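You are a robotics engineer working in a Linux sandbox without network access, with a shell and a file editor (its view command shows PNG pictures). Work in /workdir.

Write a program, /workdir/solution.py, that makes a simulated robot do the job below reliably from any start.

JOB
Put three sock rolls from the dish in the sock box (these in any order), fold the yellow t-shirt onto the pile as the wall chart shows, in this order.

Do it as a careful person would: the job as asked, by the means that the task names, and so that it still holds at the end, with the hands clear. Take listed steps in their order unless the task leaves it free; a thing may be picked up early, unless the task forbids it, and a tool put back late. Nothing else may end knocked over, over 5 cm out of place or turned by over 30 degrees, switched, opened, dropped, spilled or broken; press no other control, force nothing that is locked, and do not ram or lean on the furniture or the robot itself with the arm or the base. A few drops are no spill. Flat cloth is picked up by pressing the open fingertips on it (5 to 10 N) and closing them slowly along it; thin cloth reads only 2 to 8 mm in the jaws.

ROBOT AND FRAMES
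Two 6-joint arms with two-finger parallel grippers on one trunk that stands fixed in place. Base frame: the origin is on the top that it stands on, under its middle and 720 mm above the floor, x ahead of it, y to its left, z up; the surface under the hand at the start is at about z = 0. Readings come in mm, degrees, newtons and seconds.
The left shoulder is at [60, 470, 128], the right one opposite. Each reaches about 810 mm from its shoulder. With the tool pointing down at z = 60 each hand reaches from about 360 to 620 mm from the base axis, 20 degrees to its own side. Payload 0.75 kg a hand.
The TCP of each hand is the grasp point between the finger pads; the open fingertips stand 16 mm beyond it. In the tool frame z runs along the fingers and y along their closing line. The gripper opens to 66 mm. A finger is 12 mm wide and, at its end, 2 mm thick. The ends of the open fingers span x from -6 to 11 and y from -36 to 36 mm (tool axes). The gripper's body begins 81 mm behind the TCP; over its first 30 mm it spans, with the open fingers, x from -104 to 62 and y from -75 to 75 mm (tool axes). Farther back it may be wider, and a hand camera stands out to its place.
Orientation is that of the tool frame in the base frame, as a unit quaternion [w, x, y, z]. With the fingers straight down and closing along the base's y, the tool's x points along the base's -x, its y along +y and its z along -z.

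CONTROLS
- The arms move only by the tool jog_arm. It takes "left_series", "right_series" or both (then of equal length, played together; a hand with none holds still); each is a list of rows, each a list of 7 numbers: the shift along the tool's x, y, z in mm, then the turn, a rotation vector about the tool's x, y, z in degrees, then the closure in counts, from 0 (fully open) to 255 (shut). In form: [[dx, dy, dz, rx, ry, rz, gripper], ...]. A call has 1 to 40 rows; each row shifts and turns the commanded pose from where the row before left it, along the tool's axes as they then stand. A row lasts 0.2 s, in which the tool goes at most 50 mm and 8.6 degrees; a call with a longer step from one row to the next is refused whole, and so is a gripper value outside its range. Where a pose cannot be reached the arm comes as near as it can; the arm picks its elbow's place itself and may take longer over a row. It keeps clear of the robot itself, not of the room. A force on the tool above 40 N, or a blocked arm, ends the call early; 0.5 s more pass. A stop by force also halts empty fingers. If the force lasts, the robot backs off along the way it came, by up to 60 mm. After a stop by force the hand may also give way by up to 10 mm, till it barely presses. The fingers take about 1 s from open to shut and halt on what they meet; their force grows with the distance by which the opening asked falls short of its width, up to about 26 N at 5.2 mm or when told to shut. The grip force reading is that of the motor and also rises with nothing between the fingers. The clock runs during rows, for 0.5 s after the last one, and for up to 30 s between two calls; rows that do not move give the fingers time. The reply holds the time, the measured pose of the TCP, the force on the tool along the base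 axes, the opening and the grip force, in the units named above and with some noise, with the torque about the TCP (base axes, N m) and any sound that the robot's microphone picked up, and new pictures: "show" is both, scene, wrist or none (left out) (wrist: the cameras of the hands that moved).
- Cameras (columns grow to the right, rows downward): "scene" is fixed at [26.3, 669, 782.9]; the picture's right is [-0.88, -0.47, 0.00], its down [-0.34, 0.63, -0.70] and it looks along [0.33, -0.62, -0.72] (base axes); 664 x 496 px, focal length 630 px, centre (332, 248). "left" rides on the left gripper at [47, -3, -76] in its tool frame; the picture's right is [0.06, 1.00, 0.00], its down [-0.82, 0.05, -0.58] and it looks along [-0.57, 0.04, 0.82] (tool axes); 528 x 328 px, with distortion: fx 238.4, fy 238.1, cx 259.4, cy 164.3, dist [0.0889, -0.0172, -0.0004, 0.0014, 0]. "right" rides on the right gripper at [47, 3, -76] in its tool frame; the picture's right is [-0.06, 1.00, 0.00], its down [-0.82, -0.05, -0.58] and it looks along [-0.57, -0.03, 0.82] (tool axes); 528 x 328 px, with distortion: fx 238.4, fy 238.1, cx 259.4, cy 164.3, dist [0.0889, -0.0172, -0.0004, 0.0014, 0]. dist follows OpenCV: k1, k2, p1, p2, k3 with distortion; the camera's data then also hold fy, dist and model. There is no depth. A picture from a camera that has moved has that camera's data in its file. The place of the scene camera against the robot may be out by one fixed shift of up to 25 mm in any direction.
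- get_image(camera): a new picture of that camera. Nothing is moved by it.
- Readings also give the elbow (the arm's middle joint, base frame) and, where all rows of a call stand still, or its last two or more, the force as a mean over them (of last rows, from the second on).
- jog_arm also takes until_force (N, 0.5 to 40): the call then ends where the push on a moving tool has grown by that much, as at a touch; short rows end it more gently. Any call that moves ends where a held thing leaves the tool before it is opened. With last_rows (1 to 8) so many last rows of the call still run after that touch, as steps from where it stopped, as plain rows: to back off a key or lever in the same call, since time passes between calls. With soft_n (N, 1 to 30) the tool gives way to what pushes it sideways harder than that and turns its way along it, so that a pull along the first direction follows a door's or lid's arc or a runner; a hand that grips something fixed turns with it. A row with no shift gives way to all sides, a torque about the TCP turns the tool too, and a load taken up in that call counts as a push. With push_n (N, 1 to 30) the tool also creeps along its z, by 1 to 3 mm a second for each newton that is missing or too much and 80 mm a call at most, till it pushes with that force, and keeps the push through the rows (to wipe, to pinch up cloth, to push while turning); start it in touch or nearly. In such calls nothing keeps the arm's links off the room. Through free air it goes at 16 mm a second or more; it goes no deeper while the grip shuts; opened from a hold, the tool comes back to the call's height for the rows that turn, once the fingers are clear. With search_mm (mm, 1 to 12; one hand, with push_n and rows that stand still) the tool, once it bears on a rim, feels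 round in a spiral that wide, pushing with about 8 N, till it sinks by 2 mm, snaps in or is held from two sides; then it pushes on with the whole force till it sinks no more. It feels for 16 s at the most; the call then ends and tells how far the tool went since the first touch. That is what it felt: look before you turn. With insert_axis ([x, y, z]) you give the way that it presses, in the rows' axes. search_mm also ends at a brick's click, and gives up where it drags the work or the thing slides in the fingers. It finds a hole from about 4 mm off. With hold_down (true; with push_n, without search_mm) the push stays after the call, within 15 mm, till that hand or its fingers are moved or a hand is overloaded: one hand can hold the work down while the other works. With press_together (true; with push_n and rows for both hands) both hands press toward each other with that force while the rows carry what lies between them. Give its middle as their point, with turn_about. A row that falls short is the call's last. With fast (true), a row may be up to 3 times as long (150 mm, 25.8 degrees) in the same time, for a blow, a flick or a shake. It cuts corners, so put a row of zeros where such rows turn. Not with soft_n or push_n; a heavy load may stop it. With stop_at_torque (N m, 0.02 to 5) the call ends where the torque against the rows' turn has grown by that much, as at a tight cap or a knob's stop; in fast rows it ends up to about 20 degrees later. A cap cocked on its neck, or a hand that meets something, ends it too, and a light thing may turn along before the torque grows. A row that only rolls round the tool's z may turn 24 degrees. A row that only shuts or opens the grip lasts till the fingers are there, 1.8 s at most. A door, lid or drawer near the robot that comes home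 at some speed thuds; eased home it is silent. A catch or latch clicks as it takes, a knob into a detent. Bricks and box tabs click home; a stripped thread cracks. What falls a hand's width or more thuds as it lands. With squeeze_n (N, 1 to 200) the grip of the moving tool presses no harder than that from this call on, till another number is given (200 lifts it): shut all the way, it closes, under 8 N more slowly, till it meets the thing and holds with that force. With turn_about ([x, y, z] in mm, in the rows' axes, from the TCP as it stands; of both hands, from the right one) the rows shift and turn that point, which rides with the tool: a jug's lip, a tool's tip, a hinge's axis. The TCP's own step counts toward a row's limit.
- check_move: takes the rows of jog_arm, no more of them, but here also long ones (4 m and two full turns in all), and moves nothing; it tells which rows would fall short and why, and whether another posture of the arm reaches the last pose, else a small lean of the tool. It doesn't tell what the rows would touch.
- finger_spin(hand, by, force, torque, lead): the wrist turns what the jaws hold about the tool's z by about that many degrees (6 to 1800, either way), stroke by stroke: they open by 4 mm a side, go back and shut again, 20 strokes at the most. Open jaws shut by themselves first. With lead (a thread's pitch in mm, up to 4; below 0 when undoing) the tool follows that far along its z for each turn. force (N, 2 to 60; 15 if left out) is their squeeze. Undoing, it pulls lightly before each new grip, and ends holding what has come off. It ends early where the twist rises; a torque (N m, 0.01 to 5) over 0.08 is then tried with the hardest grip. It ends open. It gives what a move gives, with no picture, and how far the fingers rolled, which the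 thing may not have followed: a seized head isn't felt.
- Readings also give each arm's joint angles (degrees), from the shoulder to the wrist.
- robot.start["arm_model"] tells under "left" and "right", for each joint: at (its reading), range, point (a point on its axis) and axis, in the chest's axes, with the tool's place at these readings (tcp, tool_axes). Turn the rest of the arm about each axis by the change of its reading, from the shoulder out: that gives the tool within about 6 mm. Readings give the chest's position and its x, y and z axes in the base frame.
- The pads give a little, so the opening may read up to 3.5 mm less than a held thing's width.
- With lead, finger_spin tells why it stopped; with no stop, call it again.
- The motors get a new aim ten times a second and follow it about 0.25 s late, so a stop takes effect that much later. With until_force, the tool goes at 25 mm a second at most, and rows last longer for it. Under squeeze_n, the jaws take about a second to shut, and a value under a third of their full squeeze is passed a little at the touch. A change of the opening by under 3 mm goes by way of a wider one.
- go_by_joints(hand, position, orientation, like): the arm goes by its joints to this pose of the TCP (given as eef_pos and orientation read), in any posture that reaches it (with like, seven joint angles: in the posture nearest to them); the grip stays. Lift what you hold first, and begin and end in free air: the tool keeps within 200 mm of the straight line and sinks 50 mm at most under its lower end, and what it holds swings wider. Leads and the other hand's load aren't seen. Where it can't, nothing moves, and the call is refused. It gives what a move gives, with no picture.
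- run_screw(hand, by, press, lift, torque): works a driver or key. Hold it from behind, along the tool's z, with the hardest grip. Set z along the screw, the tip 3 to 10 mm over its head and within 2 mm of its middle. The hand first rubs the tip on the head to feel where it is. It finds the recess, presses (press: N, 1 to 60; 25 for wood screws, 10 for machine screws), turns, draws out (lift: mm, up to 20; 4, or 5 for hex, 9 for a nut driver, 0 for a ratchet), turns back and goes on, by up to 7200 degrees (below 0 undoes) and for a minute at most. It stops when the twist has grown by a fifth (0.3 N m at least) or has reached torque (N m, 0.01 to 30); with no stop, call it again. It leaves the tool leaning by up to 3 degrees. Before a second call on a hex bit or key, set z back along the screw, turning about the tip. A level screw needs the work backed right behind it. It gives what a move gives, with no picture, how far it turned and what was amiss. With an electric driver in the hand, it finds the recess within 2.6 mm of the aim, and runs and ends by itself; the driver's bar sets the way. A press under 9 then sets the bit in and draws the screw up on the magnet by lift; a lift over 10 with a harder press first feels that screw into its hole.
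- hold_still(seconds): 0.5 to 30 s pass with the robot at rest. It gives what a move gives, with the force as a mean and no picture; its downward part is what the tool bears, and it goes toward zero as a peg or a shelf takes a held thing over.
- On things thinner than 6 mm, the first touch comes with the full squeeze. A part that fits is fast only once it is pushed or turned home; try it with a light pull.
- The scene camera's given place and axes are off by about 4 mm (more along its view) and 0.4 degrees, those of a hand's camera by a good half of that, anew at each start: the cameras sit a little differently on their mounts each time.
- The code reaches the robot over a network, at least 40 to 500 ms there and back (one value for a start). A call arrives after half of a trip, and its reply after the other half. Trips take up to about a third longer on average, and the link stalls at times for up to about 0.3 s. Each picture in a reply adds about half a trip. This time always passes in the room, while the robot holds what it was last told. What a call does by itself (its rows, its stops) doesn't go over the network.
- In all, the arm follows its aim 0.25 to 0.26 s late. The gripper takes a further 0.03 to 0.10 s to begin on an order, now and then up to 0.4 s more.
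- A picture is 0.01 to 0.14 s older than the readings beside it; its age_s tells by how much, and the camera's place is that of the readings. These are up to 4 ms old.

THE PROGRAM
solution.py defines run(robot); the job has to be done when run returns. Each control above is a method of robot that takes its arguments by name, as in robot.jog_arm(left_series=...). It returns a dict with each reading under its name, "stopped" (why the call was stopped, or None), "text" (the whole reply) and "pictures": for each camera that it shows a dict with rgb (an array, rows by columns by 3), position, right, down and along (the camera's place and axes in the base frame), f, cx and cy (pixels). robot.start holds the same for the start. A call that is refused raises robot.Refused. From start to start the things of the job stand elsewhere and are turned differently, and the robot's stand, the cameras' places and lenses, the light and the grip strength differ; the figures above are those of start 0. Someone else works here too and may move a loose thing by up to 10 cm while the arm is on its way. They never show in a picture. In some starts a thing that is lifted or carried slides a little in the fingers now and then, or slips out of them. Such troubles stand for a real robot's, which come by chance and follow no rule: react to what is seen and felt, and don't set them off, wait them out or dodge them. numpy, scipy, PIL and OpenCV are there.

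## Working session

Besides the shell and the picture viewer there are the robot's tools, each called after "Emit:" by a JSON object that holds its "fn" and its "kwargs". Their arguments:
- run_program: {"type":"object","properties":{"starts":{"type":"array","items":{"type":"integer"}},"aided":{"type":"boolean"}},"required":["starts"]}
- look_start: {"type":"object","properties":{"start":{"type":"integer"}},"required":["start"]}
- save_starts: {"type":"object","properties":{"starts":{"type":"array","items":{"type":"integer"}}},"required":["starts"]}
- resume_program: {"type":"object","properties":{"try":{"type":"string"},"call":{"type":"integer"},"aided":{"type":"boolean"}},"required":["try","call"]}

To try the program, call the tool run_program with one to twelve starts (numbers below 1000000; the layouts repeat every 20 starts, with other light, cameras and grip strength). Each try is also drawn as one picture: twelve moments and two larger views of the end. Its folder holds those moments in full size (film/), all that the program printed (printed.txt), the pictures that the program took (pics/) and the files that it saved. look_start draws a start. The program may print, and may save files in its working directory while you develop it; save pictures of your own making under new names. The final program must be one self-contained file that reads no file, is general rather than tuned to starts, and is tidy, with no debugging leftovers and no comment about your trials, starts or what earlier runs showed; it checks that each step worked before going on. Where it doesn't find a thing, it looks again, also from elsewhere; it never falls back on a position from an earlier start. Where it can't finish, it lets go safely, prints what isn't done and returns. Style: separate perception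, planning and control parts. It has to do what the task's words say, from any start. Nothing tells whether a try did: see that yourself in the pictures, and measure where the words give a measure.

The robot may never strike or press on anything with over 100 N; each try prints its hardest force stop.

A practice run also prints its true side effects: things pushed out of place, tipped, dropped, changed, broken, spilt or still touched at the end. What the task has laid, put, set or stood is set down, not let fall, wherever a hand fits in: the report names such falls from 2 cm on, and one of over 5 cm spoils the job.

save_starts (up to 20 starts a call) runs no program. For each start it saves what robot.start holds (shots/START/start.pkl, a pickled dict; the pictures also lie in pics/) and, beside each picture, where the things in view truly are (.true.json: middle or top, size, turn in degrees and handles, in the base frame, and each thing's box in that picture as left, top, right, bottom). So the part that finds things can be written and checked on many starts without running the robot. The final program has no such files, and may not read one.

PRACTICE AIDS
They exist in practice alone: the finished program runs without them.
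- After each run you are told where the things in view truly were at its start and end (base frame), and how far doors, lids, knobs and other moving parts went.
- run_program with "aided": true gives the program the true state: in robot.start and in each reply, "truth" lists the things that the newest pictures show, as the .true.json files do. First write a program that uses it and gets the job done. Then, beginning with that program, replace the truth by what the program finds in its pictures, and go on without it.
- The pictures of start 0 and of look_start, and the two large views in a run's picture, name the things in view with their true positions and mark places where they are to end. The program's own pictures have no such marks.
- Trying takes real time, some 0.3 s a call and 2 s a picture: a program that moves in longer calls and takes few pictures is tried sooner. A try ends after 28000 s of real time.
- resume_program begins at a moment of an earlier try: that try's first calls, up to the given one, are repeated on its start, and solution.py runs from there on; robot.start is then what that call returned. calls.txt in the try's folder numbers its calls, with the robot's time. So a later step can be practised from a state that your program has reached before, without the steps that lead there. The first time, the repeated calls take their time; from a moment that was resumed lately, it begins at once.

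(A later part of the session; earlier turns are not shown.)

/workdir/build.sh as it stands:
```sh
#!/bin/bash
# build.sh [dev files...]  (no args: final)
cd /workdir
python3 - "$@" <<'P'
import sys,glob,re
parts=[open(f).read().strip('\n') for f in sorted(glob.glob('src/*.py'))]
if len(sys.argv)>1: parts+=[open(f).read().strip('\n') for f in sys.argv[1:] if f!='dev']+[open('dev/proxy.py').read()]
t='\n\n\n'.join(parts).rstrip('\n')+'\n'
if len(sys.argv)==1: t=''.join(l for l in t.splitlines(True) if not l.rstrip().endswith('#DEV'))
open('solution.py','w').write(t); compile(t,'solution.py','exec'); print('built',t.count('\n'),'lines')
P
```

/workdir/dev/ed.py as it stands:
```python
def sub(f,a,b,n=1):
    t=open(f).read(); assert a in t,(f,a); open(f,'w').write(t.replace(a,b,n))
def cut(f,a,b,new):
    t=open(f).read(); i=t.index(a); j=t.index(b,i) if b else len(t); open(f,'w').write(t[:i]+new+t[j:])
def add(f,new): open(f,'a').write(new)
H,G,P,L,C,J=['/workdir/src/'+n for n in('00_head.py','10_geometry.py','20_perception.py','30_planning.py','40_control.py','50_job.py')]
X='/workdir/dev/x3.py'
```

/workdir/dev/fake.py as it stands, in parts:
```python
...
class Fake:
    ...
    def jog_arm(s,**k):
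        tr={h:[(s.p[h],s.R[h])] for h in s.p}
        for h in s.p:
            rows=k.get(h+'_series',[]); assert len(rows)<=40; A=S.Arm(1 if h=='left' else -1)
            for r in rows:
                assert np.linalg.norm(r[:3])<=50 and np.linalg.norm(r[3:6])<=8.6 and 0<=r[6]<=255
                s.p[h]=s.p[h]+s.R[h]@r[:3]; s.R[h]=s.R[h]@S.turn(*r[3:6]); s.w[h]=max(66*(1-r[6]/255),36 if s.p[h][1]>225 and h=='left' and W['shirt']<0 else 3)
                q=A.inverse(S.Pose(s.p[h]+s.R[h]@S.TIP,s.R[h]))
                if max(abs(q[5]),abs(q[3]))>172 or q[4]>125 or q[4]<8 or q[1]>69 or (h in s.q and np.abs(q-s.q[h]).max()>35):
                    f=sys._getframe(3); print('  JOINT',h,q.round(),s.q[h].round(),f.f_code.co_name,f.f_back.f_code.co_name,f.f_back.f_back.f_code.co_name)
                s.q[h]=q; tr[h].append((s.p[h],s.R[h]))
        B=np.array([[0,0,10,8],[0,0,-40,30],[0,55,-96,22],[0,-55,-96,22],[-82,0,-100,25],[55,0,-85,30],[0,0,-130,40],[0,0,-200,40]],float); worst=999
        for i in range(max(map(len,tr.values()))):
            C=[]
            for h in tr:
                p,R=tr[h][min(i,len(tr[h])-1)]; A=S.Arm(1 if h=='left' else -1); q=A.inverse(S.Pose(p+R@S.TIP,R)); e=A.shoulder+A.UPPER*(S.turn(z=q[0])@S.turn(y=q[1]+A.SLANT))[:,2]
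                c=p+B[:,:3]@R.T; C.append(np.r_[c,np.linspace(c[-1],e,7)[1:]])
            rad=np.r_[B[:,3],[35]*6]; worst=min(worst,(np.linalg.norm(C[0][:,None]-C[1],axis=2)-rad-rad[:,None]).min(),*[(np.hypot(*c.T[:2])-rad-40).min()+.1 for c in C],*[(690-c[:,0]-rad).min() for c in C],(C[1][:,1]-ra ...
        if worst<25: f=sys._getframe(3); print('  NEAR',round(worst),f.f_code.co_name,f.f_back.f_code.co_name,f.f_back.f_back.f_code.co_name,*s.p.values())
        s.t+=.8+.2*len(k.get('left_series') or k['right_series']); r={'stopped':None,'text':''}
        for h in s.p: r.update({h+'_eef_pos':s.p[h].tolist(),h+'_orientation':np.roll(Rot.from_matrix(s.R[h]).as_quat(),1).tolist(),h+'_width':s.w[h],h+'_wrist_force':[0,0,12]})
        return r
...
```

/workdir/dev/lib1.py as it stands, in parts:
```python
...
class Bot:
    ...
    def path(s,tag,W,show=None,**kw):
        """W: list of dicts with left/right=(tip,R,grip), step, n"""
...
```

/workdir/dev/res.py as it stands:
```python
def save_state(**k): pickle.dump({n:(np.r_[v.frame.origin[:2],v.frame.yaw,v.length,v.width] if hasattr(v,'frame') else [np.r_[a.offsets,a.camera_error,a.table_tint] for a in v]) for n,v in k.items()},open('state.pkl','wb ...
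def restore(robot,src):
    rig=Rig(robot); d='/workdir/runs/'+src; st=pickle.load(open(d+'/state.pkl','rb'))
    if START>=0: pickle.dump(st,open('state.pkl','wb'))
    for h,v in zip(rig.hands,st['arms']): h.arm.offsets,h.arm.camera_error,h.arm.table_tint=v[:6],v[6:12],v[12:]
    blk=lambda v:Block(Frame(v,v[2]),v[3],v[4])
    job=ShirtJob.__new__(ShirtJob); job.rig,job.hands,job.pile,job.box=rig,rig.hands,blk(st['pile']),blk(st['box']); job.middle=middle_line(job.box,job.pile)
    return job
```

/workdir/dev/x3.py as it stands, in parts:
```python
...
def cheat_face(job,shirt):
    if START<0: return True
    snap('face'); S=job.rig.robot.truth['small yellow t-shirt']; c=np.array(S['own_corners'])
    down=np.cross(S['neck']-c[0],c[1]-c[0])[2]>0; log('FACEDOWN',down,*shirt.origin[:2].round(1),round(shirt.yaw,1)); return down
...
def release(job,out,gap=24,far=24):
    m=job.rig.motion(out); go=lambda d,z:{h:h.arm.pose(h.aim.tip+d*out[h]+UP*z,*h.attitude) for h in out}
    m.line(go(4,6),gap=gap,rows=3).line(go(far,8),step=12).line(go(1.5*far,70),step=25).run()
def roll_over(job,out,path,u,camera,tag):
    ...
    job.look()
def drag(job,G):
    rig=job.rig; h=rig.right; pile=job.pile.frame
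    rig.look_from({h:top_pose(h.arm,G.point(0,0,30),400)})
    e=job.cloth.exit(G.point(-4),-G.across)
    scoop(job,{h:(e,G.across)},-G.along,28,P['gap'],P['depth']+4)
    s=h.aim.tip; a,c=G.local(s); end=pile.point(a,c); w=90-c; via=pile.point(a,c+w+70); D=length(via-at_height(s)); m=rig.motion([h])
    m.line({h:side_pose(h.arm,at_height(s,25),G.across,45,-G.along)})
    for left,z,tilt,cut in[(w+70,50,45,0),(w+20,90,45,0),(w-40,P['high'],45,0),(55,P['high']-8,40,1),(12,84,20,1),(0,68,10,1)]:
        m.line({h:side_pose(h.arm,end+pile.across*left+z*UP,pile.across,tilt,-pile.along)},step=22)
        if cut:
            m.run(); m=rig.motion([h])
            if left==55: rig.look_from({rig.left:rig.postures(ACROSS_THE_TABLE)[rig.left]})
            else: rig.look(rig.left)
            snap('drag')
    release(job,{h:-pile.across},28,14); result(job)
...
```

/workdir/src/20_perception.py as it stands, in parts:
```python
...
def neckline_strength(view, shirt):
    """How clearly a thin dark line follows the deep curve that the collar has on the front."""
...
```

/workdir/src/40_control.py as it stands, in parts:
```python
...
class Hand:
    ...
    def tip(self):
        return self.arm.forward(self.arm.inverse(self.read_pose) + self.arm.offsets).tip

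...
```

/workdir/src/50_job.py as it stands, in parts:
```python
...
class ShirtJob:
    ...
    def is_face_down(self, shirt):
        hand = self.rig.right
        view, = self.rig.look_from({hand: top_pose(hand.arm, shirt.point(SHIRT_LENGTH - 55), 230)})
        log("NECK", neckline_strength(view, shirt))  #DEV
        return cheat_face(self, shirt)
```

```bash
cd /workdir && python3 - <<'E'
import sys; sys.path.insert(0,'dev')
from ed import *
sub(J,'''        return cheat_face(self, shirt)''','''        cheat_face(self, shirt)  #DEV
        return neckline_strength(view, shirt) < 1.5''')
sub(X,"def drag(job,G):","""def room(tip,tilt):
    t=np.radians(np.arange(0,tilt+1)); return np.degrees(t[tip[1]-np.maximum(216*np.sin(t)+42,115*np.sin(t)+78*np.cos(t))>-638].max(initial=0))
def drag(job,G):""")
sub(X,"pile.across,tilt,-pile.along)","pile.across,room(end+pile.across*(left-12*(left==0)),tilt),-pile.along)")
sub(X,"go(1.5*far,70)","go(far+(far==24)*12,70)")
sub('dev/fake.py','worst<25','worst<12')
E
./build.sh dev/res.py dev/x3.py && python3 dev/fake.py -1 2>&1 | tail -20
```

```text
built 1315 lines
0 sim 360.9999999999998 cpu 3.7078676223754883
1 sim 383.7999999999998 cpu 3.700873613357544
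  NEAR 11 drag fold run [ 283.6 -187.8  392.3] [ 320.8 -534.1  106.4]
  NEAR 11 drag fold run [ 283.6 -187.8  392.3] [ 319.2 -538.4   87.5]
  NEAR 9 release drag fold [ 283.6 -187.8  392.3] [ 323.7 -554.4  161.9]
  NEAR 10 look_from result drag [200.2 243.8 628. ] [ 323.7 -554.4  161.9]
  NEAR 10 look_from result drag [200.2 243.8 628. ] [ 339.6 -432.3  356.4]
3 sim 388.1999999999997 cpu 3.823323965072632
2 sim 358.39999999999964 cpu 3.6650333404541016
1 sim 384.9999999999998 cpu 3.899489641189575
0 sim 357.1999999999998 cpu 3.689635992050171
128.68359375 MB
```

Emit:
{"fn": "run_program", "kwargs": {"starts": [52,53,54,55,56,57,58,59,60,61,62,63], "aided": true}}

```text
start 52: the program ran to its end; ended at 427 s after 221 calls; force stops 0; side effects: none; picture: runs/012_start52/film.png
truly, at the start (base frame, mm): sock roll middle [471.0, 398.0, 22.0], turned -102.0 degrees; sock box top [284.0, 339.0, 4.0], turned -91.0 degrees; sock roll middle [465.0, 326.0, 22.0], turned -95.0 degrees; sock roll middle [459.0, 254.0, 22.0], turned -88.0 degrees; small yellow t-shirt middle [288.0, -51.0, 32.0], its own corners (two of the hem, then the upper outer ends) [[209.0, -55.0, 1.0], [281.0, -47.0, 1.0], [337.0, -149.0, 1.0], [233.0, 26.0, 1.0]], the middle of its top edge [372.0, -73.0, 5.0], 21% lying open; folded pink t-shirt middle [369.0, -439.0, 31.0], turned -107.0 degrees; folded blue t-shirt middle [376.0, -449.0, 10.0], turned -109.0 degrees; sock box middle [284.0, 339.0, 28.0], turned -91.0 degrees; dish middle [465.0, 326.0, 8.0], turned -95.0 degrees
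truly, at the end (base frame, mm): sock roll middle [285.0, 286.0, 22.0], turned -91.0 degrees; sock box top [284.0, 342.0, 4.0], turned -91.0 degrees; sock roll middle [283.0, 341.0, 22.0], turned -91.0 degrees; sock roll middle [284.0, 395.0, 22.0], turned -91.0 degrees; small yellow t-shirt middle [358.0, -424.0, 55.0], its own corners (two of the hem, then the upper outer ends) [[514.0, -348.0, 22.0], [420.0, -455.0, 46.0], [309.0, -398.0, 57.0], [367.0, -413.0, 53.0]], the middle of its top edge [340.0, -495.0, 74.0], 28% lying open; folded pink t-shirt middle [369.0, -440.0, 31.0], turned -107.0 degrees; folded blue t-shirt middle [376.0, -449.0, 10.0], turned -109.0 degrees

start 53: the program ran to its end; ended at 393 s after 212 calls; force stops 0; side effects: none; picture: runs/012_start53/film.png
truly, at the start (base frame, mm): sock roll middle [430.0, 248.0, 22.0], turned -84.0 degrees; sock box top [284.0, 287.0, 4.0], turned -88.0 degrees; sock roll middle [431.0, 320.0, 22.0], turned -91.0 degrees; sock roll middle [432.0, 392.0, 22.0], turned -98.0 degrees; small yellow t-shirt middle [282.0, -69.0, 32.0], its own corners (two of the hem, then the upper outer ends) [[361.0, -65.0, 1.0], [289.0, -73.0, 1.0], [233.0, 29.0, 1.0], [337.0, -146.0, 1.0]], the middle of its top edge [198.0, -47.0, 5.0], 20% lying open; folded pink t-shirt middle [432.0, -445.0, 31.0], turned -89.0 degrees; folded blue t-shirt middle [443.0, -453.0, 10.0], turned -92.0 degrees; sock box middle [284.0, 287.0, 28.0], turned -88.0 degrees; dish middle [431.0, 320.0, 8.0], turned -91.0 degrees
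truly, at the end (base frame, mm): sock roll middle [284.0, 230.0, 22.0], turned -89.0 degrees; sock box top [284.0, 287.0, 4.0], turned -88.0 degrees; sock roll middle [283.0, 284.0, 22.0], turned -89.0 degrees; sock roll middle [280.0, 339.0, 22.0], turned -89.0 degrees; small yellow t-shirt middle [389.0, -413.0, 46.0], its own corners (two of the hem, then the upper outer ends) [[473.0, -335.0, 77.0], [512.0, -425.0, 55.0], [295.0, -442.0, 19.0], [355.0, -367.0, 65.0]], the middle of its top edge [252.0, -354.0, 5.0], 34% lying open; folded pink t-shirt middle [432.0, -445.0, 31.0], turned -89.0 degrees; folded blue t-shirt middle [443.0, -453.0, 10.0], turned -92.0 degrees

start 54: the program ran to its end; ended at 263 s after 150 calls; force stops 1, the hardest at 40 N; side effects: small tee is still touched; picture: runs/012_start54/film.png
truly, at the start (base frame, mm): sock roll middle [450.0, 327.0, 22.0], turned -97.0 degrees; sock box top [289.0, 328.0, 4.0], turned -91.0 degrees; sock roll middle [442.0, 255.0, 22.0], turned -90.0 degrees; sock roll middle [459.0, 398.0, 22.0], turned -104.0 degrees; small yellow t-shirt middle [282.0, -69.0, 32.0], its own corners (two of the hem, then the upper outer ends) [[361.0, -65.0, 1.0], [289.0, -73.0, 1.0], [233.0, 29.0, 1.0], [337.0, -146.0, 1.0]], the middle of its top edge [198.0, -47.0, 5.0], 20% lying open; folded pink t-shirt middle [402.0, -434.0, 31.0], turned -121.0 degrees; folded blue t-shirt middle [405.0, -442.0, 10.0], turned -123.0 degrees; sock box middle [289.0, 328.0, 28.0], turned -91.0 degrees; dish middle [450.0, 327.0, 8.0], turned -97.0 degrees
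truly, at the end (base frame, mm): sock roll middle [283.0, 271.0, 22.0], turned -92.0 degrees; sock box top [289.0, 327.0, 4.0], turned -91.0 degrees; sock roll middle [288.0, 325.0, 22.0], turned -91.0 degrees; sock roll middle [287.0, 379.0, 22.0], turned -91.0 degrees; small yellow t-shirt middle [342.0, -24.0, 9.0], its own corners (two of the hem, then the upper outer ends) [[129.0, -84.0, 17.0], [126.0, -4.0, 21.0], [444.0, 41.0, 13.0], [430.0, -49.0, 11.0]], the middle of its top edge [541.0, -9.0, 5.0], 51% lying open; sock box middle [289.0, 327.0, 28.0], turned -91.0 degrees; folded pink t-shirt middle [402.0, -434.0, 31.0], turned -121.0 degrees; folded blue t-shirt middle [405.0, -442.0, 10.0], turned -123.0 degrees; dish middle [450.0, 327.0, 8.0], turned -97.0 degrees
<run_path>.StepFailed: stopped in row 4 (right hand): the force on the tool passed its limit at 40 N (the readings are from after the stop); the comma

start 55: the program ran to its end; ended at 387 s after 181 calls; force stops 0; side effects: small tee is still touched; picture: runs/012_start55/film.png
truly, at the start (base frame, mm): sock roll middle [452.0, 256.0, 22.0], turned -85.0 degrees; sock box top [284.0, 330.0, 4.0], turned -97.0 degrees; sock roll middle [457.0, 400.0, 22.0], turned -99.0 degrees; sock roll middle [454.0, 328.0, 22.0], turned -92.0 degrees; small yellow t-shirt middle [282.0, -69.0, 32.0], its own corners (two of the hem, then the upper outer ends) [[361.0, -65.0, 1.0], [289.0, -73.0, 1.0], [233.0, 29.0, 1.0], [337.0, -146.0, 1.0]], the middle of its top edge [198.0, -47.0, 5.0], 20% lying open; folded pink t-shirt middle [295.0, -441.0, 31.0], turned -68.0 degrees; folded blue t-shirt middle [308.0, -444.0, 10.0], turned -70.0 degrees; sock box middle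 [284.0, 330.0, 28.0], turned -97.0 degrees; dish middle [454.0, 328.0, 8.0], turned -92.0 degrees
truly, at the end (base frame, mm): sock box top [284.0, 330.0, 4.0], turned -97.0 degrees; sock roll middle [280.0, 327.0, 22.0], turned -96.0 degrees; sock roll middle [285.0, 382.0, 22.0], turned -97.0 degrees; small yellow t-shirt middle [280.0, -53.0, 18.0], its own corners (two of the hem, then the upper outer ends) [[162.0, -9.0, 2.0], [175.0, -143.0, 42.0], [282.0, -101.0, 14.0], [298.0, -39.0, 15.0]], the middle of its top edge [175.0, -20.0, 2.0], 28% lying open; sock box middle [284.0, 330.0, 28.0], turned -97.0 degrees; folded pink t-shirt middle [295.0, -441.0, 31.0], turned -68.0 degrees; folded blue t-shirt middle [308.0, -444.0, 10.0], turned -70.0 degrees; dish middle [454.0, 328.0, 8.0], turned -92.0 degrees
<run_path>.StepFailed: the hold has slipped

start 56: the program ran to its end; ended at 476 s after 219 calls; force stops 0; side effects: none; picture: runs/012_start56/film.png
truly, at the start (base frame, mm): sock roll middle [443.0, 257.0, 22.0], turned -87.0 degrees; sock box top [279.0, 288.0, 4.0], turned -79.0 degrees; sock roll middle [448.0, 329.0, 22.0], turned -94.0 degrees; sock roll middle [452.0, 401.0, 22.0], turned -101.0 degrees; small yellow t-shirt middle [288.0, -51.0, 32.0], its own corners (two of the hem, then the upper outer ends) [[209.0, -55.0, 1.0], [281.0, -47.0, 1.0], [337.0, -149.0, 1.0], [233.0, 26.0, 1.0]], the middle of its top edge [372.0, -73.0, 5.0], 21% lying open; folded pink t-shirt middle [387.0, -443.0, 31.0], turned -80.0 degrees; folded blue t-shirt middle [400.0, -442.0, 10.0], turned -82.0 degrees; dish middle [448.0, 329.0, 8.0], turned -94.0 degrees; sock box middle [279.0, 288.0, 28.0], turned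 -79.0 degrees
truly, at the end (base frame, mm): sock roll middle [288.0, 236.0, 22.0], turned -80.0 degrees; sock box top [279.0, 292.0, 4.0], turned -80.0 degrees; sock roll middle [275.0, 291.0, 22.0], turned -80.0 degrees; sock roll middle [265.0, 344.0, 22.0], turned -80.0 degrees; small yellow t-shirt middle [363.0, -330.0, 31.0], its own corners (two of the hem, then the upper outer ends) [[328.0, -152.0, 11.0], [498.0, -231.0, 12.0], [407.0, -262.0, 32.0], [251.0, -380.0, 12.0]], the middle of its top edge [414.0, -503.0, 46.0], 44% lying open; folded pink t-shirt middle [390.0, -454.0, 31.0], turned -79.0 degrees; folded blue t-shirt middle [401.0, -444.0, 10.0], turned -82.0 degrees

start 57: the program ran to its end; ended at 334 s after 176 calls; force stops 0; side effects: small tee is still touched; picture: runs/012_start57/film.png
truly, at the start (base frame, mm): sock roll middle [446.0, 257.0, 22.0], turned -89.0 degrees; sock box top [273.0, 311.0, 4.0], turned -99.0 degrees; sock roll middle [453.0, 329.0, 22.0], turned -96.0 degrees; sock roll middle [461.0, 400.0, 22.0], turned -103.0 degrees; small yellow t-shirt middle [282.0, -69.0, 32.0], its own corners (two of the hem, then the upper outer ends) [[361.0, -65.0, 1.0], [289.0, -73.0, 1.0], [233.0, 29.0, 1.0], [337.0, -146.0, 1.0]], the middle of its top edge [198.0, -47.0, 5.0], 20% lying open; folded pink t-shirt middle [410.0, -452.0, 31.0], turned -105.0 degrees; folded blue t-shirt middle [417.0, -463.0, 10.0], turned -108.0 degrees; sock box middle [273.0, 311.0, 28.0], turned -99.0 degrees; dish middle [453.0, 329.0, 8.0], turned -96.0 degrees
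truly, at the end (base frame, mm): sock roll middle [262.0, 259.0, 22.0], turned -99.0 degrees; sock box top [273.0, 311.0, 4.0], turned -99.0 degrees; sock roll middle [269.0, 315.0, 22.0], turned -99.0 degrees; small yellow t-shirt middle [313.0, -105.0, 13.0], its own corners (two of the hem, then the upper outer ends) [[301.0, 24.0, 11.0], [237.0, -37.0, 4.0], [288.0, -128.0, 14.0], [331.0, -80.0, 19.0]], the middle of its top edge [247.0, -18.0, 3.0], 26% lying open; folded pink t-shirt middle [410.0, -452.0, 31.0], turned -105.0 degrees; folded blue t-shirt middle [417.0, -463.0, 10.0], turned -108.0 degrees; sock box middle [273.0, 311.0, 28.0], turned -99.0 degrees; dish middle [452.0, 329.0, 8.0], turned -96.0 degrees
<run_path>.StepFailed: out of reach

start 58: the program ran to its end; ended at 347 s after 167 calls; force stops 0; side effects: none; picture: runs/012_start58/film.png
truly, at the start (base frame, mm): sock roll middle [431.0, 331.0, 22.0], turned -95.0 degrees; sock box top [274.0, 325.0, 4.0], turned -86.0 degrees; sock roll middle [425.0, 259.0, 22.0], turned -88.0 degrees; sock roll middle [437.0, 403.0, 22.0], turned -102.0 degrees; small yellow t-shirt middle [288.0, -51.0, 32.0], its own corners (two of the hem, then the upper outer ends) [[209.0, -55.0, 1.0], [281.0, -47.0, 1.0], [337.0, -149.0, 1.0], [233.0, 26.0, 1.0]], the middle of its top edge [372.0, -73.0, 5.0], 21% lying open; folded pink t-shirt middle [440.0, -449.0, 31.0], turned -94.0 degrees; folded blue t-shirt middle [449.0, -461.0, 10.0], turned -96.0 degrees; sock box middle [274.0, 325.0, 28.0], turned -86.0 degrees; dish middle [431.0, 331.0, 8.0], turned -95.0 degrees
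truly, at the end (base frame, mm): sock roll middle [275.0, 266.0, 22.0], turned -85.0 degrees; sock box top [274.0, 325.0, 4.0], turned -86.0 degrees; sock roll middle [273.0, 322.0, 22.0], turned -85.0 degrees; sock roll middle [270.0, 375.0, 22.0], turned -86.0 degrees; small yellow t-shirt middle [343.0, -41.0, 11.0], its own corners (two of the hem, then the upper outer ends) [[509.0, 128.0, 14.0], [557.0, -38.0, 14.0], [298.0, -73.0, 21.0], [256.0, -33.0, 25.0]], the middle of its top edge [149.0, -58.0, 2.0], 52% lying open; dish middle [430.0, 331.0, 8.0], turned -95.0 degrees; folded pink t-shirt middle [440.0, -449.0, 31.0], turned -94.0 degrees; folded blue t-shirt middle [449.0, -461.0, 10.0], turned -96.0 degrees; sock box middle [274.0, 325.0, 28.0], turned -86.0 degrees
<run_path>.StepFailed: the shirt has moved

start 59: the program ran to its end; ended at 428 s after 213 calls; force stops 0; side effects: none; picture: runs/012_start59/film.png
truly, at the start (base frame, mm): sock roll middle [448.0, 328.0, 22.0], turned -84.0 degrees; sock box top [275.0, 291.0, 4.0], turned -99.0 degrees; sock roll middle [455.0, 256.0, 22.0], turned -77.0 degrees; sock roll middle [441.0, 400.0, 22.0], turned -91.0 degrees; small yellow t-shirt middle [282.0, -69.0, 32.0], its own corners (two of the hem, then the upper outer ends) [[361.0, -65.0, 1.0], [289.0, -73.0, 1.0], [233.0, 29.0, 1.0], [337.0, -146.0, 1.0]], the middle of its top edge [198.0, -47.0, 5.0], 20% lying open; folded pink t-shirt middle [405.0, -439.0, 31.0], turned -71.0 degrees; folded blue t-shirt middle [419.0, -440.0, 10.0], turned -74.0 degrees; sock box middle [275.0, 291.0, 28.0], turned -99.0 degrees; dish middle [448.0, 328.0, 8.0], turned -84.0 degrees
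truly, at the end (base frame, mm): sock roll middle [264.0, 241.0, 22.0], turned -99.0 degrees; sock box top [275.0, 291.0, 4.0], turned -99.0 degrees; sock roll middle [273.0, 293.0, 22.0], turned -98.0 degrees; sock roll middle [280.0, 347.0, 22.0], turned -99.0 degrees; small yellow t-shirt middle [400.0, -450.0, 57.0], its own corners (two of the hem, then the upper outer ends) [[488.0, -359.0, 58.0], [487.0, -433.0, 58.0], [385.0, -506.0, 50.0], [389.0, -437.0, 53.0]], the middle of its top edge [284.0, -445.0, 40.0], 26% lying open; folded pink t-shirt middle [406.0, -439.0, 31.0], turned -71.0 degrees; folded blue t-shirt middle [419.0, -440.0, 10.0], turned -74.0 degrees

start 60: the program ran to its end; ended at 487 s after 232 calls; force stops 1, the hardest at 43 N; side effects: none; picture: runs/012_start60/film.png
truly, at the start (base frame, mm): sock roll middle [462.0, 398.0, 22.0], turned -106.0 degrees; sock box top [284.0, 294.0, 4.0], turned -88.0 degrees; sock roll middle [439.0, 255.0, 22.0], turned -92.0 degrees; sock roll middle [451.0, 327.0, 22.0], turned -99.0 degrees; small yellow t-shirt middle [288.0, -51.0, 32.0], its own corners (two of the hem, then the upper outer ends) [[209.0, -55.0, 1.0], [281.0, -47.0, 1.0], [337.0, -149.0, 1.0], [233.0, 26.0, 1.0]], the middle of its top edge [372.0, -73.0, 5.0], 21% lying open; folded pink t-shirt middle [382.0, -460.0, 31.0], turned -102.0 degrees; folded blue t-shirt middle [389.0, -473.0, 10.0], turned -105.0 degrees; sock box middle [284.0, 294.0, 28.0], turned -88.0 degrees; dish middle [451.0, 327.0, 8.0], turned -99.0 degrees
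truly, at the end (base frame, mm): sock roll middle [283.0, 234.0, 22.0], turned -88.0 degrees; sock box top [284.0, 294.0, 4.0], turned -88.0 degrees; sock roll middle [280.0, 292.0, 22.0], turned -88.0 degrees; sock roll middle [278.0, 345.0, 22.0], turned -88.0 degrees; small yellow t-shirt middle [368.0, -430.0, 49.0], its own corners (two of the hem, then the upper outer ends) [[481.0, -393.0, 31.0], [416.0, -531.0, 64.0], [365.0, -367.0, 55.0], [398.0, -459.0, 52.0]], the middle of its top edge [466.0, -455.0, 44.0], 27% lying open; folded pink t-shirt middle [378.0, -482.0, 31.0], turned -99.0 degrees; folded blue t-shirt middle [389.0, -478.0, 10.0], turned -104.0 degrees

start 61: the program ran to its end; ended at 436 s after 244 calls; force stops 0; side effects: none; picture: runs/012_start61/film.png
truly, at the start (base frame, mm): sock roll middle [456.0, 254.0, 22.0], turned -73.0 degrees; sock box top [271.0, 333.0, 4.0], turned -93.0 degrees; sock roll middle [432.0, 396.0, 22.0], turned -87.0 degrees; sock roll middle [444.0, 325.0, 22.0], turned -80.0 degrees; small yellow t-shirt middle [288.0, -51.0, 32.0], its own corners (two of the hem, then the upper outer ends) [[209.0, -55.0, 1.0], [281.0, -47.0, 1.0], [337.0, -149.0, 1.0], [233.0, 26.0, 1.0]], the middle of its top edge [372.0, -73.0, 5.0], 21% lying open; folded pink t-shirt middle [399.0, -445.0, 31.0], turned -72.0 degrees; folded blue t-shirt middle [412.0, -445.0, 10.0], turned -75.0 degrees; sock box middle [271.0, 333.0, 28.0], turned -93.0 degrees; dish middle [444.0, 325.0, 8.0], turned -80.0 degrees
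truly, at the end (base frame, mm): sock roll middle [267.0, 277.0, 22.0], turned -93.0 degrees; sock box top [271.0, 333.0, 4.0], turned -93.0 degrees; sock roll middle [268.0, 333.0, 22.0], turned -93.0 degrees; sock roll middle [271.0, 388.0, 22.0], turned -93.0 degrees; small yellow t-shirt middle [381.0, -441.0, 58.0], its own corners (two of the hem, then the upper outer ends) [[475.0, -363.0, 43.0], [486.0, -480.0, 45.0], [361.0, -427.0, 67.0], [340.0, -395.0, 59.0]], the middle of its top edge [485.0, -422.0, 43.0], 25% lying open; folded pink t-shirt middle [404.0, -459.0, 31.0], turned -69.0 degrees; folded blue t-shirt middle [413.0, -447.0, 10.0], turned -74.0 degrees

start 62: the program ran to its end; ended at 362 s after 182 calls; force stops 1, the hardest at 40 N; side effects: small tee is still touched; picture: runs/012_start62/film.png
truly, at the start (base frame, mm): sock roll middle [430.0, 243.0, 22.0], turned -92.0 degrees; sock box top [285.0, 340.0, 4.0], turned -90.0 degrees; sock roll middle [442.0, 314.0, 22.0], turned -99.0 degrees; sock roll middle [454.0, 385.0, 22.0], turned -106.0 degrees; small yellow t-shirt middle [282.0, -69.0, 32.0], its own corners (two of the hem, then the upper outer ends) [[361.0, -65.0, 1.0], [289.0, -73.0, 1.0], [233.0, 29.0, 1.0], [337.0, -146.0, 1.0]], the middle of its top edge [198.0, -47.0, 5.0], 20% lying open; folded pink t-shirt middle [282.0, -434.0, 31.0], turned -93.0 degrees; folded blue t-shirt middle [287.0, -448.0, 10.0], turned -97.0 degrees; sock box middle [285.0, 340.0, 28.0], turned -90.0 degrees; dish middle [442.0, 314.0, 8.0], turned -99.0 degrees
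truly, at the end (base frame, mm): sock roll middle [282.0, 285.0, 22.0], turned -90.0 degrees; sock box top [285.0, 340.0, 4.0], turned -90.0 degrees; sock roll middle [280.0, 340.0, 22.0], turned -89.0 degrees; sock roll middle [279.0, 394.0, 22.0], turned -90.0 degrees; small yellow t-shirt middle [284.0, -39.0, 14.0], its own corners (two of the hem, then the upper outer ends) [[175.0, 28.0, 11.0], [199.0, -149.0, 13.0], [304.0, -73.0, 15.0], [259.0, 16.0, 15.0]], the middle of its top edge [169.0, -20.0, 2.0], 29% lying open; folded pink t-shirt middle [282.0, -434.0, 31.0], turned -93.0 degrees; sock box middle [285.0, 340.0, 28.0], turned -90.0 degrees; folded blue t-shirt middle [287.0, -448.0, 10.0], turned -97.0 degrees; dish middle [442.0, 314.0, 8.0], turned -99.0 degrees
<run_path>.StepFailed: stopped in row 4 (right hand): the force on the tool passed its limit at 40 N (the readings are from after the stop); the comma

start 63: the program ran to its end; ended at 281 s after 149 calls; force stops 3, the hardest at 50 N; side effects: sock roll was dropped, not set down; sock roll was let fall 21 cm into its place; picture: runs/012_start63/film.png
truly, at the start (base frame, mm): sock roll middle [466.0, 246.0, 22.0], turned -82.0 degrees; sock box top [277.0, 336.0, 4.0], turned -96.0 degrees; sock roll middle [463.0, 390.0, 22.0], turned -96.0 degrees; sock roll middle [464.0, 318.0, 22.0], turned -89.0 degrees; small yellow t-shirt middle [288.0, -51.0, 32.0], its own corners (two of the hem, then the upper outer ends) [[209.0, -55.0, 1.0], [281.0, -47.0, 1.0], [337.0, -149.0, 1.0], [233.0, 26.0, 1.0]], the middle of its top edge [372.0, -73.0, 5.0], 21% lying open; folded pink t-shirt middle [420.0, -439.0, 31.0], turned -95.0 degrees; folded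 blue t-shirt middle [430.0, -453.0, 10.0], turned -98.0 degrees; sock box middle [277.0, 336.0, 28.0], turned -96.0 degrees; dish middle [464.0, 318.0, 8.0], turned -89.0 degrees
truly, at the end (base frame, mm): sock roll middle [264.0, 253.0, 22.0], turned -99.0 degrees; sock box top [261.0, 311.0, 4.0], turned -94.0 degrees; sock roll middle [279.0, 341.0, 23.0], turned 12.0 degrees; sock roll middle [264.0, 392.0, 22.0], turned -86.0 degrees; small yellow t-shirt middle [311.0, 194.0, 40.0], its own corners (two of the hem, then the upper outer ends) [[216.0, 230.0, 10.0], [350.0, 164.0, 15.0], [343.0, 189.0, 1.0], [358.0, 274.0, 14.0]], the middle of its top edge [251.0, 215.0, 7.0], 18% lying open; sock box middle [261.0, 311.0, 28.0], turned -94.0 degrees; dish middle [464.0, 318.0, 8.0], turned -89.0 degrees
<run_path>.StepFailed: the shirt would not spread
```

```bash
cd /workdir && ls && ls runs | tail -15 && wc -l src/*.py dev/*.py && cat build.sh
```

```text
build.sh
dev
pics
runs
shots
solution.py
src
start0
tmp
011_start61
011_start62
011_start63
012_start52
012_start53
012_start54
012_start55
012_start56
012_start57
012_start58
012_start59
012_start60
012_start61
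012_start62
012_start63
    13 src/00_head.py
   136 src/10_geometry.py
   337 src/20_perception.py
   140 src/30_planning.py
   243 src/40_control.py
   244 src/50_job.py
     7 dev/ed.py
    59 dev/fake.py
    23 dev/fold1.py
    37 dev/fold2.py
    18 dev/kin.py
    43 dev/lib0.py
   110 dev/lib1.py
    12 dev/mont.py
    51 dev/proxy.py
     5 dev/r1.py
     8 dev/res.py
    22 dev/show.py
    61 dev/util.py
    16 dev/widths.py
    78 dev/x1.py
    87 dev/x2.py
   127 dev/x3.py
     1 dev/x_none.py
    12 dev/x_survey.py
  1890 total
#!/bin/bash
# build.sh [dev files...]  (no args: final)
cd /workdir
python3 - "$@" <<'P'
import sys,glob,re
parts=[open(f).read().strip('\n') for f in sorted(glob.glob('src/*.py'))]
if len(sys.argv)>1: parts+=[open(f).read().strip('\n') for f in sys.argv[1:] if f!='dev']+[open('dev/proxy.py').read()]
t='\n\n\n'.join(parts).rstrip('\n')+'\n'
if len(sys.argv)==1: t=''.join(l for l in t.splitlines(True) if not l.rstrip().endswith('#DEV'))
open('solution.py','w').write(t); compile(t,'solution.py','exec'); print('built',t.count('\n'),'lines')
P
```

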